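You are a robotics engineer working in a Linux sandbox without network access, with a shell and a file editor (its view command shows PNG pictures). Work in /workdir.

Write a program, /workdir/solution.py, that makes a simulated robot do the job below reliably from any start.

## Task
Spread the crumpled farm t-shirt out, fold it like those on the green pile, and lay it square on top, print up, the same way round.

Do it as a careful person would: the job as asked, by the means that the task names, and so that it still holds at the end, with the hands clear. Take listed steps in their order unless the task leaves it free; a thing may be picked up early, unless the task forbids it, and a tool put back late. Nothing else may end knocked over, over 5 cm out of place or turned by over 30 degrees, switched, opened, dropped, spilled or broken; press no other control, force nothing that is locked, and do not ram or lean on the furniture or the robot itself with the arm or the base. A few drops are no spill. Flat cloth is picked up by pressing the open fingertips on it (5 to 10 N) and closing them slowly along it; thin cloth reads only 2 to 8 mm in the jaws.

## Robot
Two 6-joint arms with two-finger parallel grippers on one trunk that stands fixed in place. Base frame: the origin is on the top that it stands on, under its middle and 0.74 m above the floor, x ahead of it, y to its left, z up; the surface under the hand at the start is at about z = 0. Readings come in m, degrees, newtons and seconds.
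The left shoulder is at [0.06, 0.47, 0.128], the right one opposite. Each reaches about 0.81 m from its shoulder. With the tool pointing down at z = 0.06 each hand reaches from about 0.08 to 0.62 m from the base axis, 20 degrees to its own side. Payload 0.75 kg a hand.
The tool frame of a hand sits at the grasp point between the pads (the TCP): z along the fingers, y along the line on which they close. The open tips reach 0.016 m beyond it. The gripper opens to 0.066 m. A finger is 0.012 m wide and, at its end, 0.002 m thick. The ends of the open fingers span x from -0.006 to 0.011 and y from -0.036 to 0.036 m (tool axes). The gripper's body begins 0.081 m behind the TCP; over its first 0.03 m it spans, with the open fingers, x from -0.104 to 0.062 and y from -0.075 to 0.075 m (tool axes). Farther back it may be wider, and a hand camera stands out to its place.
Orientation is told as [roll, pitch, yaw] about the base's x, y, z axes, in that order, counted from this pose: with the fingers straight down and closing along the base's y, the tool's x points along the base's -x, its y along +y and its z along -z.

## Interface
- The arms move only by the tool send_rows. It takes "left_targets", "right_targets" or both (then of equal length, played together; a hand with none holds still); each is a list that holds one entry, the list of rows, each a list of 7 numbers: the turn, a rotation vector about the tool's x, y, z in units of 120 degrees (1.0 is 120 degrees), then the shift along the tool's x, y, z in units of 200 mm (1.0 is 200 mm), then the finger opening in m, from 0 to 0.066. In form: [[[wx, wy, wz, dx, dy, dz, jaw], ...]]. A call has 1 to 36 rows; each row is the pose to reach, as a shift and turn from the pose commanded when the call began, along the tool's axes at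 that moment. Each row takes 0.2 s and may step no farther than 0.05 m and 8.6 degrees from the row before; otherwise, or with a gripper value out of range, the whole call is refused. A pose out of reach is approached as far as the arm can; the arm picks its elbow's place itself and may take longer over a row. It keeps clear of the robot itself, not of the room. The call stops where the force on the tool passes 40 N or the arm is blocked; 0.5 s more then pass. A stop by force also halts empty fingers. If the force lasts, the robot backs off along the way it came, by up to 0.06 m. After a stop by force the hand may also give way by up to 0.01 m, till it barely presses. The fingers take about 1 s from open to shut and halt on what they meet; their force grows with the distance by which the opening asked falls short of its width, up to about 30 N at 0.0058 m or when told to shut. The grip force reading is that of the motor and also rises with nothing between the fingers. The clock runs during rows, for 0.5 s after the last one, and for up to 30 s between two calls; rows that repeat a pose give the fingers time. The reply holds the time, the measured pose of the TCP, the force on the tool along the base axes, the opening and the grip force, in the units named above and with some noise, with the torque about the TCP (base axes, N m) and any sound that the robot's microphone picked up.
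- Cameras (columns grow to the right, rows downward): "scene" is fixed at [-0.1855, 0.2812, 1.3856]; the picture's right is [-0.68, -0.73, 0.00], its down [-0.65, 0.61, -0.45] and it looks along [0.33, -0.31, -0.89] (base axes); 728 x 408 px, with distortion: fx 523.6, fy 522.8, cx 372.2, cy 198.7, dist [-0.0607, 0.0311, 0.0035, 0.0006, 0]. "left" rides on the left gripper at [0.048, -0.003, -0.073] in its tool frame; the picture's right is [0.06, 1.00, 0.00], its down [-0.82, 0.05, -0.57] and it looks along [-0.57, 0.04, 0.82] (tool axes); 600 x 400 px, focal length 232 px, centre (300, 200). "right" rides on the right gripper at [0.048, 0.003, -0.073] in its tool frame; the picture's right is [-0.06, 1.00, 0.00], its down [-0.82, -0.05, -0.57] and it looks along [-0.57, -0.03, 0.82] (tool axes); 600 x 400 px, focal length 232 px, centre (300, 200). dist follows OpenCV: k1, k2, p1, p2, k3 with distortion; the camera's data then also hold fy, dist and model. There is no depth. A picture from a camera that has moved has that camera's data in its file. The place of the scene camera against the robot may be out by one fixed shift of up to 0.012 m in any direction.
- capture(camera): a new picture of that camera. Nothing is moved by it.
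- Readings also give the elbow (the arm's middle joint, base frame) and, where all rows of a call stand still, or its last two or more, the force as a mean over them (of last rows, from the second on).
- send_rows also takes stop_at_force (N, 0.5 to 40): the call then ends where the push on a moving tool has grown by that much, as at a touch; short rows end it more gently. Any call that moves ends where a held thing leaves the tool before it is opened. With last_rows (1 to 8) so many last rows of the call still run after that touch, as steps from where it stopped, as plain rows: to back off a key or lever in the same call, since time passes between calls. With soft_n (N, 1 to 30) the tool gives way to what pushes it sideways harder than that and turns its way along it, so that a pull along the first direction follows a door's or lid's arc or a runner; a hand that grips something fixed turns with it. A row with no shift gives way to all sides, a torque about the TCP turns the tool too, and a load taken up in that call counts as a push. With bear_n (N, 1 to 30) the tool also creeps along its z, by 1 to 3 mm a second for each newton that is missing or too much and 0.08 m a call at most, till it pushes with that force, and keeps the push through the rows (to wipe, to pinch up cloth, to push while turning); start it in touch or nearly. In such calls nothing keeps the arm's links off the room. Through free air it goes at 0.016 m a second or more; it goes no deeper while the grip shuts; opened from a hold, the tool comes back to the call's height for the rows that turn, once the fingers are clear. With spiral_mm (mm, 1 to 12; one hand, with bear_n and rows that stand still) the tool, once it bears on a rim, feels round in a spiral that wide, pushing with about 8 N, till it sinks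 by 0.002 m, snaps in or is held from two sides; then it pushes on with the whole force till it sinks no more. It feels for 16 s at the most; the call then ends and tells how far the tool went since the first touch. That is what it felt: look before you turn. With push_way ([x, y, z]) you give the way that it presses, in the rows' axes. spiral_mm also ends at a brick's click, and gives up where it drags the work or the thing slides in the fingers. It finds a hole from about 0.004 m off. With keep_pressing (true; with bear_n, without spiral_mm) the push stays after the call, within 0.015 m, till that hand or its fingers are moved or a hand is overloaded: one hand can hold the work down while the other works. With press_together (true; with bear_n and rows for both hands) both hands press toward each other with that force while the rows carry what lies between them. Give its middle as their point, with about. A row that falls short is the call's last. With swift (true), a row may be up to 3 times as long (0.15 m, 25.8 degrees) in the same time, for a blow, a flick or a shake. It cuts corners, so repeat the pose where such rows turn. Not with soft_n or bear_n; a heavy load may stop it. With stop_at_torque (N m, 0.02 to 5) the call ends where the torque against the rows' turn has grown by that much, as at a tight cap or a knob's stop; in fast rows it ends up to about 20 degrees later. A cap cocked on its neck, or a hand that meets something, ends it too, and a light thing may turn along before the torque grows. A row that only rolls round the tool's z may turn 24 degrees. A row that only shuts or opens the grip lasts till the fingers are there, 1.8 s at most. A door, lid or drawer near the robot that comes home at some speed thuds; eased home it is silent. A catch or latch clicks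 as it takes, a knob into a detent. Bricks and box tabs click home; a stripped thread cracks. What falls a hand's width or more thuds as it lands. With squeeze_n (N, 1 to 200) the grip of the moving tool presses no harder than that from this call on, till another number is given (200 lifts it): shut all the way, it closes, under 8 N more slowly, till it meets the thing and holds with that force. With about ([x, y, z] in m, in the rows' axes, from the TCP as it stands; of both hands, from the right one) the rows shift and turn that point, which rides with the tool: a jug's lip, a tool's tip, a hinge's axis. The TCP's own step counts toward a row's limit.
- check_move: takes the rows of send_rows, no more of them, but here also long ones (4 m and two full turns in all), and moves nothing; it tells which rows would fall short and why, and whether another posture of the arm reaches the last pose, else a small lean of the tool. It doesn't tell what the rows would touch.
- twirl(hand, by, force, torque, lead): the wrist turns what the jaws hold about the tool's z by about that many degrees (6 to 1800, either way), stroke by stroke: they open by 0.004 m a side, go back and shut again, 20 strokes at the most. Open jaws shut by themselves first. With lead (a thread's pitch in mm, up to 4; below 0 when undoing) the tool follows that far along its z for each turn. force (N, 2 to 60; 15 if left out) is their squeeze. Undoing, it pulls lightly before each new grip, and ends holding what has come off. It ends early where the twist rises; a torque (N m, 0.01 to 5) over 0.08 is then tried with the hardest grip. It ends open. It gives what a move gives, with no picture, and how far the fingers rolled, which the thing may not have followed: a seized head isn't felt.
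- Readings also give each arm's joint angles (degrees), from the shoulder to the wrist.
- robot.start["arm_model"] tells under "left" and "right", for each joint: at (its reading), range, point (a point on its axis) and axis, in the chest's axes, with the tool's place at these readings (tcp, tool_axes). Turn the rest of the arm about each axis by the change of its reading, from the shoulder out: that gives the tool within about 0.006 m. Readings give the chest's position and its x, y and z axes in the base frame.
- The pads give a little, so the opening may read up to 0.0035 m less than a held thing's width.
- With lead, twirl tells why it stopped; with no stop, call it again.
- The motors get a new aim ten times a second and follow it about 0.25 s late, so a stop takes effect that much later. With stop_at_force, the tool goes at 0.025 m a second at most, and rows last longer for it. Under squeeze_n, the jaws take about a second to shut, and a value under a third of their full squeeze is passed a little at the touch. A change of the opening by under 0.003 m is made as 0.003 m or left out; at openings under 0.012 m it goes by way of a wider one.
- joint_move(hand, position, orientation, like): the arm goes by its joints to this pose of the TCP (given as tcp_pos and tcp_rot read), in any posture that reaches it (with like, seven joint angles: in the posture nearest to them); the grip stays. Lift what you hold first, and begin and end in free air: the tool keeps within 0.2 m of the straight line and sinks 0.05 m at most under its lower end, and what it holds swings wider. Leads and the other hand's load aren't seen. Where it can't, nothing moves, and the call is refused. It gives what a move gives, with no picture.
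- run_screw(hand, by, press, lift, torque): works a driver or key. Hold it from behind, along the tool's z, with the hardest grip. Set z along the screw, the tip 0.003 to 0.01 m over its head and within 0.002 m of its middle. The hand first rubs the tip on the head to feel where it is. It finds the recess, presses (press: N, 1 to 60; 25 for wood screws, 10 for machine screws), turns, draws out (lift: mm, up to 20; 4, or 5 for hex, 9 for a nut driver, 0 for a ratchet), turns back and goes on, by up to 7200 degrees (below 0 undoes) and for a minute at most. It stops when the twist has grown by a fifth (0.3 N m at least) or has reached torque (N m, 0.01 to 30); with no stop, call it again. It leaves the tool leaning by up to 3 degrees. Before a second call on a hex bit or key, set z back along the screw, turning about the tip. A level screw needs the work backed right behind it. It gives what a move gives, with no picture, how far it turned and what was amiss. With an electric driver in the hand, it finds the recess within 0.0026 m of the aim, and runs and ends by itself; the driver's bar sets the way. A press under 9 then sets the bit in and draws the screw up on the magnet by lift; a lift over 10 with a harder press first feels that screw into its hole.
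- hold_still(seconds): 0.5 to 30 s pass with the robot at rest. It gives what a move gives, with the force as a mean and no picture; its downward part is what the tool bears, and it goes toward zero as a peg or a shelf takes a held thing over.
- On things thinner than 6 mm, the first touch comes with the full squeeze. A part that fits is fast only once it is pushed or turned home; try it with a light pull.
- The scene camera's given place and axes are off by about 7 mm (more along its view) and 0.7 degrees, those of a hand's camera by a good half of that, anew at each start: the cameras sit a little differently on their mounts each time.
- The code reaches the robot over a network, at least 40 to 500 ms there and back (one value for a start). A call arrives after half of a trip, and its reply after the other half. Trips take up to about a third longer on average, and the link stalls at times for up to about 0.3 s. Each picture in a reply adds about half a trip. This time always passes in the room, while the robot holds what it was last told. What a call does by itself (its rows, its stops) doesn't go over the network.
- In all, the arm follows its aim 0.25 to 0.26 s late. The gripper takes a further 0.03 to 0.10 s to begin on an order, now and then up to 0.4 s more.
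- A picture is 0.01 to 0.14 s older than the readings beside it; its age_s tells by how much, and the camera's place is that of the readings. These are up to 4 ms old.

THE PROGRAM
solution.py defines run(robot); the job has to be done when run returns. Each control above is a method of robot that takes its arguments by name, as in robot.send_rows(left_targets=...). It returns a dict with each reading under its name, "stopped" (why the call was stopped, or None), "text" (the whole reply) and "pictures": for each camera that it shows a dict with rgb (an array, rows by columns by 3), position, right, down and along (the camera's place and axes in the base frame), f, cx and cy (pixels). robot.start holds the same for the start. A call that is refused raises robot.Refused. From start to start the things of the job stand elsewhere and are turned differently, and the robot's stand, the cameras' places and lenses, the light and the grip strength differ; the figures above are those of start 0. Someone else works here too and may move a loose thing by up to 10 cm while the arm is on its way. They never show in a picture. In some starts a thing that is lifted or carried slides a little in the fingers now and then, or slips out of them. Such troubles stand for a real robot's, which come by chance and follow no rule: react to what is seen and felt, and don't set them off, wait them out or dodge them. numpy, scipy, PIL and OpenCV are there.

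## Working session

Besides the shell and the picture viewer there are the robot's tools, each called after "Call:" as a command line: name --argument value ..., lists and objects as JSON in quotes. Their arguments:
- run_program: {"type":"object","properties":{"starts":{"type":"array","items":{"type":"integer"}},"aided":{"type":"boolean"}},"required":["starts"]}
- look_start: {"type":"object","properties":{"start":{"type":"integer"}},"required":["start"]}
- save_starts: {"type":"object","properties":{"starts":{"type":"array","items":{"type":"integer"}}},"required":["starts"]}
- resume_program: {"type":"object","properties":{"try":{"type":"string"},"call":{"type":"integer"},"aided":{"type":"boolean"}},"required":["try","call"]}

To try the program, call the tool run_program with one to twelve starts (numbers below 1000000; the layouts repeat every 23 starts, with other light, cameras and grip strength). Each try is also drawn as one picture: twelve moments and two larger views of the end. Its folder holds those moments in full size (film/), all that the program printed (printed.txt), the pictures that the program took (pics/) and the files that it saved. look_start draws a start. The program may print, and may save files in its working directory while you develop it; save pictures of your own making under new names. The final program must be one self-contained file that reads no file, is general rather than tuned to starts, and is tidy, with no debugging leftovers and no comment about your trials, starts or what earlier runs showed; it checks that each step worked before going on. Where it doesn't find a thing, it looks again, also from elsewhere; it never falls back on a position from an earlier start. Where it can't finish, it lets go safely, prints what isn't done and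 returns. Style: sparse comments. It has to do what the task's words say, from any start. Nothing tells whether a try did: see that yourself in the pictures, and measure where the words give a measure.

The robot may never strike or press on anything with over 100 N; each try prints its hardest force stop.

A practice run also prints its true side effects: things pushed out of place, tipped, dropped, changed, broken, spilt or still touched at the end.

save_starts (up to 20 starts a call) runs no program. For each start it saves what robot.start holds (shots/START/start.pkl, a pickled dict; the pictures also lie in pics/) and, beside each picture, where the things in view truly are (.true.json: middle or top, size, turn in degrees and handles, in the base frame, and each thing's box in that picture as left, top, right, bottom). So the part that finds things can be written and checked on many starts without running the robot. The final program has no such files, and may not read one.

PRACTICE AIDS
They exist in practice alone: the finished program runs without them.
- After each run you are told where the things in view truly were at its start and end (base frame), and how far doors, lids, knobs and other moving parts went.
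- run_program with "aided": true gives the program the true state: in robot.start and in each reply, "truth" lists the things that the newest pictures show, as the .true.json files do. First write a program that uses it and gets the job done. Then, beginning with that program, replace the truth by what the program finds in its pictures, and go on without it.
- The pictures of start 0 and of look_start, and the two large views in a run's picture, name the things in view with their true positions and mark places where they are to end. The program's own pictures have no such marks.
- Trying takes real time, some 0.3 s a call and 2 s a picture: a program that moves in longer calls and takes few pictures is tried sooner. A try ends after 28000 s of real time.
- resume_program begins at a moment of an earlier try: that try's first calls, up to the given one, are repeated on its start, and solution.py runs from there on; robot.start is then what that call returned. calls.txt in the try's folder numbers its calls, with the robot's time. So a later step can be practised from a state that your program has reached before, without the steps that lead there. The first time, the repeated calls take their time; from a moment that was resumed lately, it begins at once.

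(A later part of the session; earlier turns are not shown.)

```bash
cd /workdir; cat dev/a_arms.py dev/b_view.py
```

```text
"""Spread a crumpled t-shirt, fold it like those on the pile and lay it on top."""
from contextlib import suppress

import cv2
import numpy as np
from scipy import ndimage, optimize
from scipy.spatial import cKDTree
from scipy.spatial.transform import Rotation

HANDS = ("left", "right")
OTHER = {"left": "right", "right": "left"}
SIDE_OF = {"left": 1, "right": -1}
SHOULDER = {"left": np.array([0.06, 0.47, 0.128]), "right": np.array([0.06, -0.47, 0.128])}
UPPER_ARM, FOREARM, HAND_LENGTH = 0.3057, 0.3, 0.2
SIDE_WALL = -0.585
FINGERS_DOWN = np.diag([-1.0, 1.0, -1.0])
UP = np.array([0.0, 0.0, 1.0])
# The gripper as balls: x, y, z in the tool frame, radius.
GRIPPER = np.array([
    [0, 0.022, 0.005, 0.011], [0, -0.022, 0.005, 0.011], [0, 0.03, -0.045, 0.025], [0, -0.03, -0.045, 0.025],
    [0, 0.05, -0.1, 0.033], [0, -0.05, -0.1, 0.033], [-0.1, 0, -0.118, 0.04], [-0.05, 0, -0.125, 0.03],
    [0.048, 0, -0.088, 0.02], [0, 0, -0.15, 0.042], [0, 0, -0.2, 0.042]])
RADII = np.r_[GRIPPER[:, 3], [0.035] * 5, 0.065]
YAW, LEAN, SIDE, JAW = 3, 4, 5, 6


class Trouble(Exception):
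    """A step did not work."""


def length(v):
    return np.linalg.norm(v, axis=-1)


def unit(v):
    v = np.asarray(v, float)
    return v / np.maximum(length(v), 1e-9)[..., None]


def heading(v):
    return np.degrees(np.arctan2(v[..., 1], v[..., 0]))


def direction(degrees):
    return np.stack([np.cos(np.radians(degrees)), np.sin(np.radians(degrees))], -1)


def left_of(v):
    return np.stack([-v[..., 1], v[..., 0]], -1)


def wrap(degrees, period=360.0):
    return (degrees + period / 2) % period - period / 2


def outward(hand, place):
    return unit(np.asarray(place)[..., :2] - SHOULDER[hand][:2])


def pose(xy=(None, None), z=None, yaw=None, lean=None, side=None, jaw=None):
    """The fingers close across `yaw`; their tips lean away from the shoulder and to the left of that.

    What is left out stays as it is."""
    return np.array([xy[0], xy[1], z, yaw, lean, side, jaw], float)


def tilted(toward):
    t = np.radians(toward).reshape(-1, 2)
    return Rotation.from_rotvec(np.stack([t[:, 1], -t[:, 0], np.zeros(len(t))], -1))


def orientation(hand, poses):
    out = outward(hand, poses)
    tilt = tilted(poses[..., LEAN, None] * out + poses[..., SIDE, None] * left_of(out))
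    spin = Rotation.from_rotvec(np.radians(poses[..., YAW]).reshape(-1, 1) * UP)
    return ((tilt * spin).as_matrix() @ FINGERS_DOWN).reshape(*poses.shape[:-1], 3, 3)


def arm_shape(hand, poses):
    """Centres of the balls that cover gripper and forearm, and the room left in the joints (m, roughly)."""
    p, R = poses[..., :3], orientation(hand, poses)
    wrist = p - HAND_LENGTH * R[..., 2]
    d = wrist - SHOULDER[hand]
    span, radius, plane = length(d), length(d[..., :2]), unit(d[..., :2])
    rise = np.arctan2(d[..., 2], radius)
    rise += np.arccos(((span ** 2 + UPPER_ARM ** 2 - FOREARM ** 2) / (2 * span * UPPER_ARM)).clip(-1, 1))
    elbow = SHOULDER[hand] + UPPER_ARM * np.concatenate([np.cos(rise)[..., None] * plane, np.sin(rise)[..., None]], -1)
    fingers, arm = R[..., 2], wrist - elbow
    bend = np.degrees(np.arctan2(arm[..., 2], (arm[..., :2] * plane).sum(-1))
                      - np.arctan2((fingers[..., :2] * plane).sum(-1), -fingers[..., 2])) + 90
    askew = np.degrees(np.arcsin(abs((left_of(plane) * fingers[..., :2]).sum(-1))))
    ahead = (d[..., :2] * outward(hand, p)).sum(-1)
    room = np.min([0.6 - span, span - 0.14, ahead - 0.07, (125 - bend) * 0.003, (bend - askew - 10) * 0.003], axis=0)
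    gripper = p[..., None, :] + np.einsum("...ij,kj->...ki", R, GRIPPER[:, :3])
    forearm = wrist[..., None, :] + np.linspace(0, 1, 7)[1:, None] * (elbow - wrist)[..., None, :]
    return np.concatenate([gripper, forearm], -2), room


def clearance(hand, poses, wall, other=None):
    """Least gap to joint limits, walls, shelf, table, pole, the arms' feet and the other arm (its poses)."""
    c, room = arm_shape(hand, poses)
    shelf = np.maximum([wall - 0.105, -0.55, 0.3] - c, c - [wall, 0.2, 0.46]).clip(0)
    pole = np.hypot(c[..., 0] + 0.15 * c[..., 2], c[..., 1]) - np.where(c[..., 2] < 0.1, 0.05, 0.03)
    gaps = [wall - c[..., 0], c[..., 1] - SIDE_WALL, length(shelf), pole,
            np.where(np.arange(len(RADII)) < 4, 1, c[..., 2])]
    for s in SHOULDER.values():
        for radius, height in ((0.085, 0.16), (0.118, 0.022)):
            gaps.append(np.hypot((length(c[..., :2] - s[:2]) - radius).clip(0), (c[..., 2] - height).clip(0)))
    if other is not None:
        c2 = arm_shape(OTHER[hand], other)[0]
        squares = (c * c).sum(-1)[..., None] + (c2 * c2).sum(-1)[..., None, :] - 2 * c @ c2.swapaxes(-1, -2)
        gaps.append((np.sqrt(squares.clip(0)) - RADII).min(-1))
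    return np.minimum(room, (np.min(gaps, axis=0) - RADII).min(-1))


class Arms:
    """Moves both hands along paths given in the base frame."""

    def __init__(self, robot, wall):
        self.robot = robot
        self.now = robot.start
        self.wall = {h: wall for h in HANDS}
        self.aim = {h: self.measured(h) for h in HANDS}

    def measured(self, hand):
        p = np.array(self.now[hand + "_tcp_pos"], float)
        turn = Rotation.from_euler("xyz", self.now[hand + "_tcp_rot"], degrees=True)
        tips, out = turn.apply(-UP), outward(hand, p)
        toward = np.degrees(np.arccos(np.clip(-tips[2], -1, 1))) * unit(tips[:2])
        yaw = heading((tilted(toward).inv() * turn).apply([1.0, 0, 0])[0])
        return pose(p, p[2], heading(out) + wrap(yaw - heading(out)), toward @ out, toward @ left_of(out),
                    self.width(hand) if self.width(hand) > 0.02 else 0.0)

    def width(self, hand):
        return self.now[hand + "_grip_width"]

    def holds(self, hand):
        return 0.0004 < self.width(hand) < 0.025

    def lag(self, hand):
        return (self.aim[hand] - self.measured(hand))[:3]

    def fingers(self, hand):
        return orientation(hand, self.aim[hand])[:, 2]

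    def picture(self, camera):
        return self.robot.capture(camera=camera)["pictures"][camera]

    def go(self, *legs, step=0.045, exact=False, anyway=False, **options):
        """Each leg maps hands to poses, and may name its "step" or least "rows".

        Unless `exact`, the hands lean more or less than asked where they need the room."""
        hands = [h for h in HANDS if any(h in leg for leg in legs)]
        path, ends = {h: self.aim[h][None] for h in HANDS}, [0]
        for leg in legs:
            goal = {h: np.where(np.isnan(leg.get(h, pose())), path[h][-1], leg.get(h, pose())) for h in HANDS}
            n = max(int(max(length((goal[h] - path[h][-1])[:3]) / 0.02,
                            abs(goal[h] - path[h][-1])[YAW:JAW].max() / 6)) + 1 for h in hands)
            path = {h: np.vstack([path[h], np.linspace(path[h][-1], goal[h], n + 1)[1:]]) for h in HANDS}
            ends.append(ends[-1] + n)
        if not exact:
            for h in hands:
                path[h] = self._with_room(h, path[h], path[OTHER[h]])
            for h in hands:
                room = clearance(h, path[h], self.wall[h], path[OTHER[h]])
                if room.min() < min(-0.009, room[0] - 0.004) and not anyway:
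                    log("   tight", h, room.min().round(3), path[h][room.argmin()].round(3))  # DBG
                    raise Trouble(f"the {h} arm has no room")
        turn = 22 if options.get("swift") else 8
        rows = [self._timed({h: path[h][a:b + 1] for h in hands}, leg.get("step", step), leg.get("rows", 1), turn)
                for leg, a, b in zip(legs, ends, ends[1:])]
        rows = {h: np.vstack([r[h] for r in rows]) for h in hands}
        total = len(rows[hands[0]])
        for part in np.array_split(np.arange(total), -(-total // 36)):
            self._send({h: rows[h][part] for h in hands}, options)

    def _with_room(self, hand, path, other):
        if clearance(hand, path[1:], self.wall[hand], other[1:]).min() > 0.015:
            return path
        more = np.array([(lean, side) for lean in range(-72, 73, 4) for side in range(-30, 31, 6)], float)
        choices = np.repeat(path[:, None], len(more), axis=1)
        choices[..., LEAN:JAW] += more
        lack = (0.018 - clearance(hand, choices, self.wall[hand], other[:, None])).clip(0)
        cost = 0.002 * length(more) ** 2 + 4e5 * lack ** 2
        change = 0.04 * length(more[:, None] - more) ** 2
        best, came_from = np.where(more.any(1), np.inf, 0), []
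        for row in cost[1:]:
            total = best + change
            came_from.append(total.argmin(1))
            best = total.min(1) + row
        picks = [best.argmin()]
        for links in came_from[::-1]:
            picks.append(links[picks[-1]])
        return choices[np.arange(len(path)), picks[::-1]]

    @staticmethod
    def _timed(path, step, least, turn):
        def efforts(poses):
            each = []
            for h, p in poses.items():
                turns = Rotation.from_matrix(orientation(h, p))
                each += [length(np.diff(p[:, :3], axis=0)) / step,
                         np.degrees((turns[:-1].inv() * turns[1:]).magnitude()) / turn]
            return np.max(each, axis=0) + 1e-6
        total = np.r_[0, np.cumsum(efforts(path))]
        n = max(least, int(total[-1] * 0.97) + 1)
        while True:
            at = np.linspace(0, total[-1], n + 1)
            rows = {h: np.stack([np.interp(at, total, column) for column in p.T], -1) for h, p in path.items()}
            if efforts(rows).max() < 1.06:
                return {h: r[1:] for h, r in rows.items()}
            n += 1

    def _send(self, rows, options):
        targets = {}
        for h, poses in rows.items():
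            R0 = orientation(h, self.aim[h])
            turns = Rotation.from_matrix(R0.T @ orientation(h, poses)).as_rotvec() / np.radians(120)
            shifts = (poses[:, :3] - self.aim[h][:3]) @ R0 / 0.2
            targets[h + "_targets"] = [np.hstack([turns, shifts, poses[:, JAW:].clip(0, 0.066)]).tolist()]
        try:
            self.now = self.robot.send_rows(**targets, **options)
        except self.robot.Refused as refusal:
            raise Trouble(f"a move was refused: {refusal}")
        trouble = self.now["stopped"]
        for h, poses in rows.items():
            self.aim[h] = poses[-1].copy()
            if "bear_n" in options:
                self.aim[h][2] = self.measured(h)[2]
            elif length((self.measured(h) - self.aim[h])[:3]) > 0.04:
                trouble = trouble or f"the {h} hand fell short"
        if trouble:
            for h in rows:
                self.aim[h][:JAW] = self.measured(h)[:JAW]
            raise Trouble(str(trouble))


# The table seen from above: row 0 is farthest ahead, column 0 farthest left.
CELL = 0.002
FAR, LEFT = 0.7, 0.68
MAP_SHAPE = (400, 640)


def to_cell(xy):
    xy = np.asarray(xy, float)
    return np.stack([(LEFT - xy[..., 1]) / CELL, (FAR - xy[..., 0]) / CELL], -1)


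def to_table(cell):
    cell = np.asarray(cell, float)
    return np.stack([FAR - cell[..., 1] * CELL, LEFT - cell[..., 0] * CELL], -1)


GRID = to_table(np.stack(np.meshgrid(np.arange(MAP_SHAPE[1]), np.arange(MAP_SHAPE[0])), -1))


def project(pic, points):
    d = np.asarray(points, float) - pic["position"]
    depth = np.maximum(d @ pic["along"], 1e-4)
    x, y = d @ pic["right"] / depth, d @ pic["down"] / depth
    if "dist" in pic:
        k1, k2, p1, p2, k3 = pic["dist"]
        r = np.minimum(x * x + y * y, 2.0)
        g = 1 + r * (k1 + r * (k2 + r * k3))
        x, y = x * g + 2 * p1 * x * y + p2 * (r + 2 * x * x), y * g + p1 * (r + 2 * y * y) + 2 * p2 * x * y
    return np.stack([pic["f"] * x + pic["cx"], pic.get("fy", pic["f"]) * y + pic["cy"]], -1)


def from_above(pic, z=0.004):
    """The picture as a map of the plane at height z, and where the map is covered by it."""
    uv = project(pic, np.dstack([GRID, np.full(MAP_SHAPE, z)])).clip(-9, 9999).astype(np.float32)
    rows, columns = pic["rgb"].shape[:2]
    seen = (uv >= 1).all(-1) & (uv[..., 0] < columns - 2) & (uv[..., 1] < rows - 2)
    return cv2.remap(pic["rgb"].astype(np.float32), uv[..., 0], uv[..., 1], cv2.INTER_LINEAR), seen


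def disc(radius):
    n = 2 * int(round(radius / CELL)) + 1
    return cv2.getStructuringElement(cv2.MORPH_ELLIPSE, (n, n))


def grown(mask, radius):
    return (cv2.dilate if radius > 0 else cv2.erode)(mask.astype(np.uint8), disc(abs(radius))) > 0


def outline(mask, spacing=0.002):
    """The longest contour, evenly sampled, anticlockwise seen from above."""
    big = cv2.resize(cv2.GaussianBlur(mask.astype(np.float32), (0, 0), 0.8), None, fx=2, fy=2) > 0.45
    ring = max(cv2.findContours(big.astype(np.uint8), cv2.RETR_EXTERNAL, cv2.CHAIN_APPROX_NONE)[0], key=len)
    ring = ndimage.gaussian_filter1d(to_table(ring[:, 0] / 2 - 0.25), 1.5, axis=0, mode="wrap")
    return resampled(ring, spacing)


def resampled(ring, spacing):
    if np.sum(ring[:, 0] * np.roll(ring[:, 1], -1) - ring[:, 1] * np.roll(ring[:, 0], -1)) < 0:
        ring = ring[::-1]
    ring = np.vstack([ring, ring[:1]])
    s = np.r_[0, np.cumsum(np.linalg.norm(np.diff(ring, axis=0), axis=1))]
    even = np.arange(0, s[-1] - spacing / 2, spacing)
    return np.stack([np.interp(even, s, ring[:, k]) for k in range(2)], -1)


class View:
    """One picture mapped onto the table, with the cloth in it."""

    def __init__(self, pic, z=0.004):
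        self.pic, self.z = pic, z
        rgb, self.seen = from_above(pic, z)
        self.seen &= (GRID[..., 0] > -0.04) & (GRID[..., 0] < 0.62) & (abs(GRID[..., 1] - 0.03) < 0.58)
        glare = rgb[..., 0] > 240
        bare = self.seen & ~glare & (rgb[..., 0] > 0.95 * rgb[..., 1]) & (rgb.sum(-1) > 200)
        tint = np.array([1.17, 1.0, 0.78])
        if bare.sum() > 300:
            tint = np.median(rgb[bare] / rgb[bare][:, 1:2].clip(1), axis=0)
        bare |= self.seen & glare
        self.rgb = rgb / tint / (np.median(rgb[bare][:, 1]) if bare.any() else 180.0)
        r, g, b = np.moveaxis(cv2.GaussianBlur(self.rgb.astype(np.float32), (0, 0), 0.6), -1, 0)
        self.green = self.seen & ~glare & ((g - r) / (g + r + 0.1) > 0.1)
        self.orange = self.seen & ((r - g) / (g + r + 0.1) > 0.13) & (r > 0.45)
        self.orange &= grown(self.green, 0.012)
        self.dark = ~self.green & ~self.orange & (g < 0.36)
        cloth = grown(grown(self.green | self.orange, 0.002), -0.002)
        self.cloth = ndimage.binary_fill_holes(cloth)


def pieces(mask, least=0.004):
    """The separate parts of a mask with more than the least area, largest first."""
    labels, n = ndimage.label(grown(grown(mask, -0.003), 0.003))
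    areas = np.bincount(labels.ravel())[1:] * CELL ** 2
    return [labels == i + 1 for i in np.argsort(-areas) if areas[i] > least]


def tips(mask, sharper=140, span=0.03):
    """Corners of a silhouette as (place, inward direction)."""
    ring, n = outline(mask), int(span / 0.002)
    a, b = np.roll(ring, n, 0) - ring, np.roll(ring, -n, 0) - ring
    angle = np.degrees(np.arctan2(b[:, 0] * a[:, 1] - b[:, 1] * a[:, 0], (a * b).sum(1))) % 360
    found = np.where((angle == ndimage.minimum_filter1d(angle, 21, mode="wrap")) & (angle < sharper))[0]
    return [(ring[i], unit(unit(a[i]) + unit(b[i]))) for i in found]


def lobes(mask, radius=0.04):
    """Flaps that stand out from a heap, biggest first, in the form of tips."""
    beyond = ndimage.distance_transform_edt(~grown(grown(mask, -radius), radius)) * CELL * mask
    labels, n = ndimage.label(beyond > 0.004)
    sizes, corners = ndimage.sum(beyond, labels, range(1, n + 1)), tips(mask, 170)
    ends = [GRID[ndimage.maximum_position(beyond, labels, i + 1)] for i in np.argsort(-sizes)]
    return [min(corners, key=lambda t: length(t[0] - end)) for end in ends]


def find_wall(pic):
    """How far ahead the bright table top ends."""
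    rgb, seen = from_above(pic, 0.0)
    band = abs(GRID[0, :, 1] - 0.05) < 0.25
    light = np.log(rgb[:, band].sum(-1) + 20)
    drop = (light[4:] - light[:-4]) * (seen[4:, band] & seen[:-4, band])
    drop = np.percentile(ndimage.maximum_filter1d(drop, 3, axis=0), 35, axis=1)
    ahead = GRID[2:-2, 0, 0]
    return ahead[np.argmax(drop * (ahead > 0.45))]
```

```bash
cd /workdir; cat dev/d_shape.py dev/d_print.py dev/dbg.py dev/var.py; cat /tmp/fit.py; cat res.py truth.py
```

```text
# Half a t-shirt, from the middle of the hem round to the neck: along its axis, across it.
HALF_SHIRT = np.array([[0, 0], [0, 0.156], [0.258, 0.156], [0.26, 0.2], [0.335, 0.245], [0.43, 0.048], [0.422, 0]])
SHIRT = np.vstack([HALF_SHIRT, HALF_SHIRT[-2:0:-1] * [1, -1]])
CORNERS = SHIRT[[1, -1, 4, -4]]
HEM, SLEEVES = [0, 1], [2, 3]


def drawn(*polygons):
    mask = np.zeros(MAP_SHAPE, np.uint8)
    for polygon in polygons:
        cv2.fillPoly(mask, [np.round(to_cell(polygon) * 16).astype(np.int32)], 1, shift=4)
    return mask > 0


def overlap(a, b):
    return (a & b).sum() / max((a | b).sum(), 1)


class Frame:
    """Coordinates along and across a direction on the table."""

    def __init__(self, origin, angle):
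        self.origin, self.angle = np.asarray(origin, float), angle
        self.along = direction(angle)
        self.across = left_of(self.along)

    def table(self, uv):
        return self.origin + np.asarray(uv) @ [self.along, self.across]

    def own(self, xy):
        return (np.asarray(xy) - self.origin) @ np.transpose([self.along, self.across])

    def moved(self, u=0.0, v=0.0, turn=0.0):
        return Frame(self.table([u, v]), self.angle + turn)

    def offset(self, other):
        """By what this frame has to be moved to become the other."""
        return np.r_[self.own(other.origin), wrap(other.angle - self.angle)]


def fit_flat(mask):
    """The frame of the flat t-shirt, collar toward the robot, that fits the silhouette best, and how well it does."""
    ring, model = outline(mask, 0.004), resampled(SHIRT, 0.002)
    tree, middle = cKDTree(model), GRID[mask].mean(0)
    starts = [Frame(middle - 0.225 * direction(a), a) for a in range(160, 201, 10)]
    first = max(starts, key=lambda f: overlap(drawn(f.table(SHIRT)), mask))
    found = optimize.least_squares(lambda q: tree.query(Frame(q[:2], q[2]).own(ring))[0], [*first.origin, first.angle],
                                   x_scale=[0.01, 0.01, 2], loss="cauchy", f_scale=0.004).x
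    frame = Frame(found[:2], found[2])
    return frame, overlap(drawn(frame.table(SHIRT)), mask)


def fit_box(mask):
    """The rectangle that most of the outline follows: its frame, pointing ahead, and its half sizes."""
    ring = outline(mask, 0.004)
    middle, _, angle = cv2.minAreaRect(ring.astype(np.float32))
    first = Frame(middle, wrap(angle, 90))
    found = optimize.least_squares(lambda q: (abs(Frame(q[:2], q[2]).own(ring)) - q[3:]).max(1),
                                   [*middle, first.angle, *abs(first.own(ring)).max(0)],
                                   x_scale=[0.01, 0.01, 2, 0.01, 0.01], loss="cauchy", f_scale=0.004).x
    return Frame(found[:2], found[2]), found[3:]


def outermost(frame, mask, side, u0, u1, slant=0.0):
    """The point of the outline, between two places along the frame, that lies farthest to one side."""
    uv = frame.own(outline(mask))
    uv = uv[(uv[:, 0] > u0) & (uv[:, 0] < u1)]
    if not len(uv):
        raise Trouble("the shirt is not where it was left")
    return uv[(side * uv[:, 1] + slant * uv[:, 0]).argmax()]


def edge_at(frame, points, side, u0, u1):
    """How far from the frame's axis the points on one side lie; nan where there are none."""
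    uv = frame.own(points) * [1, side]
    v = uv[(uv[:, 0] > u0) & (uv[:, 0] < u1) & (uv[:, 1] > 0.04), 1]
    return np.median(v) if len(v) > 4 else np.nan


def side_edges(frame, mask, u):
    edges = {h: edge_at(frame, outline(mask), side, u - 0.008, u + 0.008) for h, side in SIDE_OF.items()}
    if np.isnan(list(edges.values())).any():
        raise Trouble("the shirt's edges are not in view")
    return {h: frame.table([u, side * edges[h]]) for h, side in SIDE_OF.items()}


def end_at(frame, mask, sign):
    uv = frame.own(outline(mask)) * sign
    u = uv[(abs(uv[:, 1]) < 0.05) & (uv[:, 0] > 0), 0]
    if len(u) < 3:
        raise Trouble("the shirt's end is not in view")
    return sign * np.percentile(u, 70)


def follow(frame, before, points, side):
    """The frame, moved along with the half of the outline that is not being folded."""
    def placed(q):
        return Frame(q[:2] - 0.25 * direction(q[2]), q[2])
    kept = frame.own(before)
    tree = cKDTree(kept[side * kept[:, 1] < 0.06])
    q = [*frame.table([0.25, 0]), frame.angle]
    for scale in (0.015, 0.004):
        uv = placed(q).own(points)
        use = side * uv[:, 1] < 0.045
        weight = np.interp(uv[use, 0], [0.1, 0.3], [0.5, 1])
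        q = optimize.least_squares(lambda q: weight * tree.query(placed(q).own(points[use]))[0], q,
                                   x_scale=[0.01, 0.01, 2], loss="cauchy", f_scale=scale).x
    return placed(q)


def folded_along(angle, offset):
    """The t-shirt's two parts and its corners once it is folded on a line, as places along and off that line."""
    line = Frame([0.225, 0] + offset * direction(angle + 90), angle)
    edge = line.own(resampled(SHIRT, 0.008))
    parts = [np.stack([edge[:, 0], (side * edge[:, 1]).clip(0)], -1)[side * edge[:, 1] > -0.008] for side in (1, -1)]
    corners = line.own(CORNERS)
    return parts, np.stack([corners[:, 0], abs(corners[:, 1])], -1), corners[:, 1] < 0


def coarse(polygons, middle):
    image = np.zeros((62, 80), np.uint8)
    for polygon in polygons:
        if len(polygon) > 2:
            cv2.fillPoly(image, [np.round((polygon - [middle - 0.4, -0.04]) * 1600).astype(np.int32)], 1, shift=4)
    return image


def centred(polygons):
    """A coarse picture of the polygons, with their middle at the picture's, and where that middle was."""
    guess = np.vstack(polygons)[:, 0].mean()
    middle = guess + 0.01 * (np.nonzero(coarse(polygons, guess))[1].mean() - 40)
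    return coarse(polygons, middle).ravel().astype(np.float32), middle


class FoldedShapes:
    """Silhouettes of the t-shirt with one straight fold, to tell which corner lies where."""

    def __init__(self):
        self.folds = [folded_along(a, d) for a in range(0, 360, 5) for d in np.arange(0, 0.25, 0.012)]
        images, self.middles = zip(*(centred(parts) for parts, _, _ in self.folds))
        self.images = np.array(images)

    def fit(self, mask):
        """Overlap of the best shape, the places of CORNERS in it, and which of them lie clear of the other part."""
        ring, best = outline(mask, 0.004), (0.0,)
        hull = cv2.approxPolyDP(cv2.convexHull(ring.astype(np.float32)), 0.012, True)[:, 0]
        for a, b in zip(hull, np.roll(hull, -1, 0)):
            if length(b - a) < 0.2:
                continue
            for turn in (-4, 0, 4):
                line = Frame((a + b) / 2, heading(b - a) + turn)
                for inset in (0.005, -0.005):
                    image, middle = centred([line.own(ring) - [0, inset]])
                    shared = self.images @ image
                    scores = shared / (self.images.sum(1) + image.sum() - shared)
                    i = scores.argmax()
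                    if scores[i] > best[0]:
                        best = scores[i], i, Frame(line.table([middle - self.middles[i], inset]), line.angle)
        if len(best) == 1:
            return 0.0, None, None
        score, i, line = best
        parts, corners, in_second = self.folds[i]
        clear = [c[1] < 0.04 or len(parts[1 - k]) < 3
                 or cv2.pointPolygonTest(parts[1 - k].astype(np.float32), tuple(map(float, c)), True) < -0.02
                 for c, k in zip(corners, in_second.astype(int))]
        return score, line.table(corners), np.array(clear)


def sampled(image, frame, half):
    """The part of a map round a frame's origin, turned so that the frame's axis points up."""
    u, v = (CELL * np.arange(n, -n - 1, -1) for n in np.round(np.asarray(half) / CELL).astype(int))
    cells = to_cell(frame.table(np.stack(np.meshgrid(u, v, indexing="ij"), -1))).astype(np.float32)
    return cv2.remap(image.astype(np.float32), cells[..., 0], cells[..., 1], cv2.INTER_LINEAR)


def ink(view):
    """How much redder and bluer than the cloth each place on it is, and where no arm hides it."""
    clear = ~grown(grown(grown(view.dark, 0.008), -0.012), 0.008)
    on_cloth = grown(grown(view.green, 0.016), -0.02)
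    colour = cv2.GaussianBlur(view.rgb[..., ::2].astype(np.float32), (0, 0), 1.0)
    return (colour - np.median(colour[view.green], axis=0) - 0.05).clip(0) * (on_cloth & clear)[..., None], clear


class Print:
    """The print on a folded shirt, to find the same print elsewhere."""

    HALF = np.array([0.056, 0.066])

    def __init__(self, view, frame):
        logo = view.orange & (length(GRID - frame.origin) < 0.1)
        if logo.sum() < 30:
            raise Trouble("the print does not show")
        self.place = frame.own(GRID[logo].mean(0)) - [0.026, 0]
        self.image = sampled(ink(view)[0], frame.moved(*self.place), self.HALF)

    def find(self, view, near, reach=0.04, turn=20):
        """The frame of a folded shirt with its print where the view shows one, and how alike the two prints are."""
        def summed(image, weights):
            return cv2.matchTemplate(image, weights, cv2.TM_CCORR)
        (image, clear), best = ink(view), (-1, near)
        strength = (self.image ** 2).sum(-1)
        for angle in range(-turn, turn + 1):
            frame = near.moved(*self.place, angle)
            part = sampled(image, frame, self.HALF + reach)
            shown = summed(sampled(clear, frame, self.HALF + reach), strength).clip(1e-6)
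            seen = summed((part ** 2).sum(-1), np.ones_like(strength)).clip(0) + 0.02 * strength.sum()
            match = summed(part, self.image) / np.sqrt(shown * seen) * (shown / strength.sum()) ** 0.15
            cell = np.unravel_index(match.argmax(), match.shape)
            if match[cell] > best[0]:
                best = match[cell], frame.moved(*(CELL * (np.array(match.shape) // 2 - cell) - self.place))
        return best[1], best[0]


class Pile:
    """The stack of folded shirts. Its frame points to their collars."""

    TOP = 0.042

    def __init__(self, view):
        for piece in pieces(view.cloth, 0.028):
            top = View(view.pic, 0.02).cloth & View(view.pic, 0.031).cloth & grown(piece, 0.006)
            self.frame, self.half = fit_box(top)
            if (view.orange & piece).sum() > 30 and abs(top.sum() * CELL ** 2 / (4 * self.half.prod()) - 1) < 0.05:
                self.outline = self.frame.own(outline(piece))
                self.print = Print(View(view.pic, self.TOP), self.frame)
                return
        raise Trouble("the pile is not in view")

    def mask(self):
        return grown(drawn(self.frame.table(self.outline)), 0.006)

    def track(self, pic):
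        """Follows the pile if it has been moved, and tells whether its own print lies bare."""
        view = View(pic, self.TOP)
        if self.print.find(view, self.frame, 0.002, 1)[1] > 0.972:
            return True
        frame, alike = self.print.find(view, self.frame, 0.11)
        log("   pile?", self.frame.offset(frame).round(3), round(alike, 3))  # DBG
        if alike > 0.965:
            self.frame = frame
        return alike > 0.965
np.set_printoptions(suppress=True)

import json, time, pickle, sys, traceback
_T0 = time.time()
_LOG = open("log.txt", "w")
_N = [0]
def log(*a):
    print(*a, file=_LOG, flush=True)

def _shirt(r):
    for t in r.get("truth", []) or []:
        if t["name"] == "green farm t-shirt":
            return t

class Spy:
    def __init__(self, robot):
        self.r = robot; self.start = robot.start; self.Refused = robot.Refused; self.n = 0; self.truth = _shirt(robot.start); self.recs = []
    def __getattr__(self, name):
        f = getattr(self.r, name)
        def call(**kw):
            r = f(**kw); self.n += 1
            if name == "capture":
                t = _shirt(r); self.truth = t or self.truth
                log(f"#{self.n} pic {kw['camera']} t={r.get('clock')}", (t["own_corners"], t["neck"], t["lies_open"], t["top_z"]) if t else "")
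                self.recs.append(dict(n=self.n, cam=kw["camera"], truth=r.get("truth"), pos=[float(v) for v in r["pictures"][kw["camera"]]["position"]]))
                json.dump(self.recs, open("recs.json", "w"))
            elif name != "check_move":
                s = f"#{self.n} {name} t={r['clock']} wall={time.time()-_T0:.0f} stop={r['stopped']} {[k for k in kw if 'targets' not in k]}"
                for h in HANDS:
                    if h + "_targets" in kw or kw.get("hand") == h:
                        s += f" | {h[0]} p={r[h+'_tcp_pos']} r={r[h+'_tcp_rot']} F={r[h+'_force']} w={r[h+'_grip_width']} g={r[h+'_grasp_force']}"
                odd = [l for l in r["text"].split("\n") if not l.startswith(("left", "right", "clock", "chest"))]
                log(s, odd or "")
            return r
        return call

def snap(view, name, pts=(), lines=(), box=(0.0, 0.66, -0.36, 0.58)):
    im = (view.rgb[..., ::-1] * 170).clip(0, 255).astype(np.uint8)
    im = cv2.resize(im, None, fx=2, fy=2, interpolation=cv2.INTER_CUBIC)
    cols = [(0, 0, 255), (255, 0, 0), (0, 255, 255), (255, 0, 255)]
    for i, l in enumerate(lines):
        cv2.polylines(im, [np.round(to_cell(l) * 2 + 0.5).astype(np.int32)], False, cols[i % 4], 1)
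    for i, p in enumerate(pts):
        cv2.circle(im, tuple(np.round(to_cell(np.array(p)[:2]) * 2 + 0.5).astype(int).tolist()), 5, cols[i % 4], 2)
    (c0, r0), (c1, r1) = (to_cell([box[1], box[3]]) * 2).astype(int), (to_cell([box[0], box[2]]) * 2).astype(int)
    _N[0] += 1
    cv2.imwrite(f"s{_N[0]:03d}_{name}.jpg", im[r0:r1, c0:c1])

def mark(W, name, extra=(), lines=()):
    snap(W.view, name, [], list(lines) + [np.array([t[0], t[0] + 0.04 * t[1]]) for t in extra])

def boxline(f, half):
    return f.table(np.array([[1, 1], [1, -1], [-1, -1], [-1, 1], [1, 1]]) * half)

def guide(frame):
    H = STRIP_HALF
    return [frame.table([[0, -H], [0.43, -H], [0.43, H], [0, H], [0, -H]])]

def profile(name, frame, points, side):
    log("   PROFILE", name, side, frame.origin.round(3), round(frame.angle, 1), ' '.join('%4.0f' % (1000 * edge_at(frame, points, side, u - 0.015, u + 0.015)) for u in (0.03, 0.1, 0.17, 0.22, 0.27, 0.32, 0.37)))

_STARTS = [[0.2822, 0.3097, 0.3283], [0.347, 0.4629, 0.3358], [0.2951, 0.376, 0.2913], [0.3104, 0.3255, 0.264], [0.2935, 0.4506, 0.3489], [0.2668, 0.3591, 0.3474], [0.2644, 0.358, 0.3381], [0.3045, 0.4594, 0.2755], [0.2803, 0.3115, 0.3076], [0.3307, 0.4246, 0.3141], [0.3704, 0.4619, 0.2981], [0.2932, 0.4269, 0.3147]]
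def variant(robot):
    return int(length(np.array(_STARTS) - robot.start["left_tcp_pos"]).argmin())


V = dict(abort=9999, table=False, force=False)
def setup(robot):
    global ATTEMPTS
    k = variant(robot)
    ATTEMPTS = 1
    V.update(abort=290, force=True, table=k % 2 == 0)
    log("variant", k, dict(table=V["table"]))
import re,glob,numpy as np
np.set_printoptions(suppress=True,linewidth=220)
print('run st | R: v wide hemprof | L: v wide prof | strip packet printaside top final')
for d in sorted(glob.glob('/workdir/runs/02[0-9]_start*'),key=lambda d:(d.split('/')[-1][:3],int(d.split('start')[1]))):
    cur={}; top=0
    try: L=open(d+'/log.txt').read().split('\n')
    except FileNotFoundError: continue
    for l in L:
        t=l.split()
        if ' pic scene' in l and l.endswith(')'): top=float(t[-1][:-1])
        if l.startswith('   sleeve'): side=t[1]; cur['v'+side]=float(t[3]); cur['u'+side]=float(t[2])
        if l.startswith('   too wide'): cur['w'+side]=float(t[2])
        if l.startswith('   PROFILE fold_hem'): cur['p'+t[2]]=np.array(t[-7:],float)
        if l.startswith('STRIP'): cur['strip']=float(re.findall(r'[\d.]+',l)[-1])
        if l.startswith('PACKET') and 'strip' in cur:
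            m=re.match(r'PACKET \[.*?\] \S+ \[(.*?)\].*print \[(.*?)\] (\S+)',l); sz=np.array(m[1].split(),float); pr=np.array(m[2].split(),float)
            g=lambda k: cur.get(k,np.nan)
            print(d.split('/')[-1].ljust(12),'R %.0f %4.0f'%(1e3*g('v1'),1e3*g('w1')),g('p1').astype(int) if 'p1' in cur else '','L %.0f %4.0f'%(1e3*g('v-1'),1e3*g('w-1')),g('p-1').astype(int) if 'p-1' in cur else '','S %.0f P %.0f aside %4.0f like %s top %.0f'%(1e3*cur['strip'],1e3*sz[1],1e3*pr[1],m[3],1e3*top)); cur={}
# res.py RUN out rows starts... ; rows like strip,packet:0,there:0,packet:-1,done
import sys,glob,cv2,numpy as np,re
run,out,rows=sys.argv[1:4]; cols=[]
CROP=dict(strip=(110,630,290,590),flat=(80,660,170,730),packet=(60,400,300,600),slid=(130,470,440,740))
for s in sys.argv[4:]:
    d=f'runs/{run}_start{s}' if ':' not in s else 'runs/%s_start%s'%tuple(s.split(':')); col=[]
    v=re.search(r'variant \d+ (.*)',open(d+'/log.txt').read()); v=re.sub(r"'\w+': |[{}']",'',v[1]) if v else ''
    for row in rows.split(','):
        n,i=(row+':-1').split(':')[:2]; r0,r1,c0,c1=CROP.get(n,(340,660,640,940))
        f=sorted(glob.glob(f'{d}/s*_{n}.jpg'),key=lambda p:int(p.split('/s')[-1].split('_')[0]))
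        im=cv2.imread(f[int(i)])[r0:r1,c0:c1].copy() if len(f)>int(i) and f else np.zeros((r1-r0,c1-c0,3),np.uint8)
        col.append(cv2.resize(im,(300,im.shape[0]*300//im.shape[1]),interpolation=cv2.INTER_AREA))
    im=np.vstack(col); cv2.putText(im,s+' '+v,(3,14),0,0.5,(0,0,160),1); cols.append(im)
im=np.hstack(cols); f=min(1,1500/im.shape[1]); cv2.imwrite(out,cv2.resize(im,None,fx=f,fy=f,interpolation=cv2.INTER_AREA))
import sys,json,re,numpy as np
np.set_printoptions(suppress=True,linewidth=200)
run=sys.argv[1]
for s in sys.argv[2:]:
    d=f'runs/{run}_start{s}'; recs={r['n']:r for r in json.load(open(d+'/recs.json'))}
    last=None; pile=None
    for r in recs.values():
        for t in r['truth'] or []:
            if t['name']=='folded green t-shirt' and t['centre'][2]>0.02 and pile is None: pile=t
    for l in open(d+'/log.txt'):
        m=re.match(r'#(\d+) pic',l)
        if m:
            last=int(m[1])
            for t in recs[last]['truth'] or []:
                if t['name']=='folded green t-shirt' and t['centre'][2]>0.02: pile=t
        sh=last and [t for t in recs[last]['truth'] or [] if t['name']=='green farm t-shirt']
        if l.startswith('PACKET') and sh: top=sh[0]['top_z']; open_=sh[0]['lies_open']; pk=re.search(r'\] \S+ (\[.*?\])',l)[1]
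        if l.startswith('DONE') and sh:
            sh=sh[0]; c=np.array(sh['corners'])[:,:2]-pile['centre'][:2]
            c=c[np.lexsort((-c[:,1],c[:,0]>0))] if 0 else np.array([c[np.argmax(c@w)] for w in ([1,1],[1,-1],[-1,-1],[-1,1])])
            e=(abs(c)-[0.1145,0.0945])*1000
            print(s,pk,'top',top,round(sh['top_z']-0.042,3),'open',open_,sh['lies_open'],'corners FL FR NR NL',e.round().astype(int).tolist(),'neck',(1000*(np.array(sh['neck'][:2])-pile['centre'][:2])).round(),l.strip()[5:].replace('far near left right',''))
```

```bash
cd /workdir; python /tmp/fit.py; diff dev/old/f_job_021.py dev/f_job.py | head -150
```

```text
run st | R: v wide hemprof | L: v wide prof | strip packet printaside top final
020_start1   R 241   -0 [ 87 102  94  92  92  89  84] L 191    1 [53 62 70 74 76 80 79] S 164 P 174 aside  -12 like 0.93 top 51
020_start7   R 243  -14 [86 95 87 85 81 75 69] L 186   10 [79 93 97 97 97 97 88] S 179 P 205 aside  -16 like 0.96 top 45
020_start8   R 198    7 [ 76  91 100 102  97  98  93] L 184    6 [74 69 74 76 75 73 75] S 170 P 184 aside   -2 like 0.91 top 55
020_start11  R 209    6 [75 93 96 98 95 92 85] L 237   -8 [46 61 66 69 69 69 67] S 160 P 171 aside   -3 like 0.95 top 58
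020_start14  R 234   -9 [71 80 95 98 95 92 87] L 238    1 [59 75 78 78 77 77 75] S 168 P 197 aside   -8 like 0.95 top 44
020_start16  R 233   -6 [80 91 94 91 93 90 87] L 227   -6 [79 76 77 74 71 74 72] S 165 P 186 aside  -15 like 0.92 top 55
020_start18  R 240    6 [79 90 93 95 96 99 98] L 235   -7 [51 51 62 64 65 67 65] S 159 P 171 aside   -1 like 0.96 top 55
020_start19  R 214   -7 [87 92 96 94 92 87 81] L 185    8 [61 75 81 83 82 84 79] S 172 P 185 aside  -10 like 0.93 top 55
020_start20  R 207   15 [71 91 95 96 96 94 85] L 231   -3 [59 66 72 74 73 75 74] S 164 P 180 aside   -2 like 0.96 top 45
020_start21  R 245  -10 [86 74 74 76 74 71 68] L 237  nan [ 81 100 129 144 206 219 156] S 142 P 153 aside    0 like 0.86 top 56
020_start22  R 197    7 [ 75  97 100  94  89  80  83] L 184  -15 [67 84 93 92 85 75 73] S 176 P 201 aside   -5 like 0.91 top 49
021_start0   R 224   -9 [74 79 90 90 89 87 83] L 234  nan [57 69 71 71 69 71 68] S 156 P 168 aside   -8 like 0.93 top 44
021_start2   R 195   20 [59 78 86 88 87 84 75] L 237   -4 [57 69 78 78 78 80 76] S 160 P 173 aside   -4 like 0.92 top 51
021_start2   R 224    1 [82 91 87 86 90 89 85] L 238   -8 [68 69 72 71 73 76 77] S 160 P 182 aside   -8 like 0.88 top 51
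021_start3   R 228    2 [82 90 96 94 93 86 78] L 192  -13 [63 64 72 70 66 62 57] S 156 P 175 aside    9 like 0.93 top 56
021_start4   R 242   -4 [65 76 83 84 84 82 79] L 236    0 [79 81 81 83 83 85 83] S 164 P 181 aside  -14 like 0.84 top 50
021_start4   R 194   34 [100  96  79  84  86  88  85] L 232    6 [78 92 90 87 85 84 80] S 171 P 186 aside  -11 like 0.88 top 48
021_start5   R 193   36 [ 96 100  99  97  95  93  89] L 201    6 [62 59 66 70 71 72 71] S 164 P 176 aside    5 like 0.95 top 43
021_start6   R 237   -2 [ 74  99 102 100  97  94  93] L 227  -12 [82 64 67 67 65 67 64] S 162 P 188 aside    6 like 0.93 top 46
021_start9   R 200   22 [92 97 89 88 93 94 95] L 220   -5 [67 69 75 73 71 71 69] S 164 P 182 aside   -3 like 0.92 top 44
021_start9   R 187   19 [104 102  85  80  80  79  76] L 205   -4 [58 70 76 78 80 81 75] S 161 P 182 aside    3 like 0.96 top 46
021_start10  R 209   31 [73 76 88 92 95 97 94] L 217    6 [59 73 75 78 79 82 82] S 172 P 215 aside    1 like 0.95 top 43
021_start13  R 248    5 [70 90 94 95 91 89 81] L 236   -8 [75 57 64 67 70 72 74] S 160 P 174 aside   -2 like 0.94 top 49
021_start15  R 191   15 [ 83 103 101  95  90  85  77] L 186   -0 [62 75 80 82 79 74 88] S 172 P 189 aside    1 like 0.74 top 68
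021_start15  R 233   -4 [76 91 91 88 86 85 80] L 233    3 [73 84 85 86 83 84 82] S 170 P 201 aside   -3 like 0.94 top 45
021_start17  R 189   -6 [ 72  97 103 104 102 101 100] L 180    7 [77 82 72 74 73 74 72] S 176 P 221 aside    6 like 0.88 top 42
021_start23  R 191   31 [96 96 93 95 92 91 85] L 183    4 [67 67 74 77 79 79 77] S 168 P 202 aside    0 like 0.96 top 39
022_start1   R 237   -4 [78 86 84 82 81 78 73] L 231   -4 [93 81 67 72 76 81 83] S 157 P 172 aside  -13 like 0.92 top 57
022_start7   R 199   12 [81 89 82 84 84 81 74] L 233  -13 [71 88 87 81 79 79 78] S 165 P 193 aside  -13 like 0.95 top 44
022_start8   R 197   12 [64 81 87 84 82 77 67] L 225   -3 [56 63 75 78 79 83 82] S 156 P 171 aside  -21 like 0.88 top 63
022_start11  R 222   12 [60 84 86 89 84 82 77] L 186   -8 [77 82 74 73 70 66 63] S 157 P 172 aside  -13 like 0.93 top 59
022_start12  R 203    7 [69 78 88 85 82 79 73] L 189    7 [58 70 77 78 76 74 74] S 155 P 169 aside  -11 like 0.92 top 57
022_start14  R 195   12 [66 80 82 82 82 80 76] L 186    7 [69 74 64 67 71 71 66] S 150 P 176 aside   -9 like 0.94 top 46
022_start16  R 202  -12 [66 81 82 75 69 63 55] L 232    4 [ 93 101  98  95  95  96  95] S 170 P 185 aside  -35 like 0.88 top 55
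022_start18  R 205   10 [82 81 76 77 80 80 75] L 214   -3 [61 64 71 74 75 78 77] S 149 P 169 aside  -22 like 0.84 top 65
022_start20  R 201   14 [114 101  87  80  80  83  82] L 204    8 [61 67 74 75 76 76 72] S 162 P 174 aside   -4 like 0.95 top 49
022_start21  R 242   -8 [65 77 76 77 73 69 61] L 184    9 [74 81 85 87 87 89 88] S 157 P 168 aside  -27 like 0.94 top 45
022_start22  R 200    5 [82 89 87 87 84 84 82] L 239   -7 [55 64 70 72 71 71 71] S 154 P 167 aside   -0 like 0.93 top 44
4c4
< STRIP_HALF = 0.079
---
> STRIP_HALF = 0.077
108,113c108,113
<     if fit < 0.88 - 0.02 * times or body < 0.403 - 0.008 * times:
<         return steps, sleeves
<     if times < 1 and (-ends[0][1] < FLAT_SLEEVE or ends[1][1] < 0.18):
<         hem = [frame.table(outermost(frame, mask, side, -0.03, 0.08, -0.6)) for side in (-1, 1)]
<         return [(lay_by_hem, *hem, -1)] + steps, sleeves
<     return None
---
>     if fit > 0.88 - 0.02 * times and body > 0.403 - 0.008 * times:
>         return None
>     hem = [frame.table(outermost(frame, mask, side, -0.03, 0.08, -0.6)) for side in (-1, 1)]
>     if times % 2 == 0 and fit > 0.85 and length(hem[0] - hem[1]) > 0.29:
>         steps.insert(0, (lay_by_hem, *hem, -1))
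>     return steps, sleeves
196c196,197
<     half = STRIP_HALF - 0.005 * turned_up
---
>     # The first flap rolls back a little when its hem corner follows.
>     half = STRIP_HALF - 0.005 * turned_up - 0.005 * (side > 0)
203,204c204,205
<     # The fold's loop takes up cloth; a sleeve with its cuff turned up is stiffer and pulls the fold farther in.
<     end = 2 * half - v + 0.048 + 0.01 * side + 0.02 * (side > 0 and turned_up)
---
>     # The fold's loop takes up cloth.
>     end = 2 * half - v + 0.048 + 0.01 * side
222c223
<     turn_over(worker, grip, frame.table([0.01 - 0.012 * side, side * (STRIP_HALF - 0.044 + 0.012 * side)]))
---
>     turn_over(worker, grip, frame.table([0.01 - 0.012 * side, side * (STRIP_HALF - 0.048 + 0.006 * side)]))
305a307,317
> def found(leeway, *checks):
>     """The faults among (fault, measure, what is aimed at, what can still pass)."""
>     return [fault for fault, measure, aim, limit in checks if measure > aim + leeway * (limit - aim)]
> 
> 
> def sticking_out(mask, box, half):
>     """How far the outline passes its rectangle, the collar's points apart."""
>     uv = box.own(outline(mask))
>     return (np.r_[abs(uv[:, 1]).max(), -uv[:, 0].min(), uv[:, 0].max() - 0.005] - half[[1, 0, 0]]).max()
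> 
> 
309c321
<     def __init__(self, worker):
---
>     def __init__(self, worker, leeway):
317,318c329
<         uv = self.frame.own(outline(self.mask))
<         beyond = np.r_[abs(uv[:, 1]).max(), -uv[:, 0].min(), uv[:, 0].max() - 0.007] - self.half[[1, 0, 0]]
---
>         beyond = sticking_out(self.mask, self.frame, self.half)
322,327c333,340
<         self.faults = [fault for fault, found in (
<             ("it is not of the pile's size", abs(2 * (self.half - pile.half) - 0.003).max() > 0.018),
<             ("something sticks out of it", beyond.max() > 0.014),
<             ("it is not square", self.mask.sum() * CELL ** 2 < 0.95 * 4 * self.half.prod() or abs(turned + 4) > 10),
<             ("its collar is not in the middle", abs(aside) > 0.019),
<             ("it is not smooth", likeness < 0.87)) if found]
---
>         self.faults = found(
>             leeway,
>             ("it is not of the pile's size", abs(2 * (self.half - pile.half) - [0.005, 0.001]).max(), 0.017, 0.021),
>             ("something sticks out of it", beyond, 0.014, 0.016),
>             ("it is not a rectangle", 1 - self.mask.sum() * CELL ** 2 / (4 * self.half.prod()), 0.05, 0.07),
>             ("it is folded askew", abs(turned + 4), 10, 14),
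>             ("its collar is not in the middle", abs(aside), 0.019, 0.023),
>             ("it is not smooth", 1 - likeness, 0.18, 0.23))
367,368c380,381
<     goal = pile.frame.moved(turn=1)
<     arms.go(leg(box, 0.04, 0), leg(goal.moved(0.26, V["aside"]), 0.048, 1), step=0.025)
---
>     goal = pile.frame.moved(0.001, 0.003, 1)
>     arms.go(leg(box, 0.04, 0), leg(goal.moved(0.26, 0.04), 0.048, 1), step=0.025)
370d382
<     worker.look(0.03); mark(worker, "slid", [], [boxline(pile.frame, pile.half), boxline(goal.moved(0.26, V["aside"]), packet.half)])  # DBG
373,374c385,386
<     arms.go(leg(goal.moved(0.225, 0.2 * V["aside"] - 0.007), 0.128, 2), leg(goal.moved(0.065), 0.128, 3),
<             {**leg(goal.moved(0.026), 0.08, 3), "rows": 2}, step=0.135 if V["swift"] else 0.045, swift=V["swift"])
---
>     arms.go(leg(goal.moved(0.225), 0.128, 2), leg(goal.moved(0.065), 0.128, 3),
>             {**leg(goal.moved(0.026), 0.08, 3), "rows": 2}, step=0.135, swift=True)
379d390
<     steer(goal)  # DBG
380a392,397
>     worker.attempt(leave_on_pile, goal)
> 
> 
> def leave_on_pile(worker, frame):
>     arms = worker.arms
>     room = length(arms.aim["right"][:2] - SHOULDER["right"][:2]) - 0.138
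382,384c399,402
<     worker.let_go(HANDS, 0.036, {"left": 0.024 * goal.across + 0.004 * goal.along, "right": -0.02 * goal.across},
<                   {"left": 0.018})
<     arms.go({h: pose(arms.aim[h][:2] + by, 0.17) for h, by in (("left", [0.06, 0.06]), ("right", [0.1, 0]))}, anyway=True)
---
>     worker.let_go(HANDS, 0.036, {"left": 0.024 * frame.across + 0.004 * frame.along,
>                                  "right": -np.clip(room, 0.005, 0.02) * frame.across}, {"left": 0.018})
>     away = {"left": [0.06, 0.06], "right": [0.1, 0]}
>     arms.go({h: pose(arms.aim[h][:2] + away[h], 0.17) for h in HANDS}, anyway=True)
388,400c406,438
< def faults_on_pile(worker, packet):
<     pile = worker.pile
<     seen, likeness = packet.print.find(worker.look(0.077), pile.frame, 0.03, 15)
<     off = pile.frame.offset(seen)
<     edges = View(worker.view.pic, 0.052)
<     uv = pile.frame.own(np.vstack([outline(piece) for piece in pieces(edges.cloth)]))
<     (far, left), (near, right) = uv.max(0) - pile.half, -uv.min(0) - pile.half
<     worker.view = edges; mark(worker, "done", [], [boxline(pile.frame, pile.half), boxline(seen, packet.half)])  # DBG
<     log("DONE", off.round(3), round(likeness, 2), "far near left right", np.round([far, near, left, right], 3))  # DBG
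<     return [fault for fault, found in (
<         ("it is not square on the pile", (abs(off) > [0.013, 0.014, 9]).any() or far < 0),
<         ("it sticks out over the pile", far > 0.028 or near > 0.022 or max(left, right) > 0.018),
<         ("it is not smooth on the pile", likeness < 0.87)) if found]
---
> def press_fold(worker, frame, half, height):
>     if height < 0.02:
>         for v in (-0.036, 0.036):
>             worker.press("left", frame.table([0.022 - half[0], v]), frame.angle, height, 0.05)
>         return worker.park(["left"])
>     for h, places in (("left", (0.005, 0.055)), ("right", (-0.05,))):
>         for v in places:
>             with suppress(Trouble):
>                 worker.press(h, frame.table([0.026 - half[0], v]), frame.angle + 90, height, 0.026)
>                 log("   pressed", h, v)
>         worker.arms.go({h: pose(worker.arms.aim[h][:2] + [0.1, 0], 0.17)}, anyway=True)
>         worker.park([h])
> 
> 
> def faults_on_pile(worker, leeway):
>     pile, view = worker.pile, worker.look(0.058)
>     printed, likeness = pile.print.find(View(view.pic, 0.07), pile.frame, 0.04, 16)
>     ahead, aside, turned = pile.frame.offset(printed)
>     mask = np.any(pieces(view.cloth), axis=0)
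>     box, half = fit_box(mask)
>     uv = pile.frame.own(GRID[mask])
>     edges = np.r_[uv.max(0), -uv.min(0)] - np.tile(pile.half, 2)
>     mark(worker, "done", [], [boxline(pile.frame, pile.half), boxline(box, half)])  # DBG
>     log("DONE", round(float(likeness), 2), pile.frame.offset(printed).round(3), "box", pile.frame.offset(box).round(3), (2 * half).round(3), "out", sticking_out(mask, box, half).round(3), "far left near right", edges.round(3))  # DBG
>     return found(
>         leeway,
>         ("it does not lie on the pile", pile.track(view.pic), 0, 0),
>         ("its edges are not over the pile's", (edges - [0.007, 0, 0, 0]).max(), 0.022, 0.027),
>         ("it is not in the middle of the pile", max(abs(ahead - 0.003), abs(aside + 0.003)), 0.016, 0.022),
>         ("it is not square on the pile", max(abs(turned + 4), 2 * abs(box.angle - pile.frame.angle)), 8.5, 12),
>         ("it is wider than the pile", 2 * (half[1] - pile.half[1]), 0.025, 0.032),
>         ("something sticks out of it", sticking_out(mask, box, half), 0.012, 0.015),
>         ("it is not smooth on the pile", 1 - likeness, 0.1, 0.13))
```

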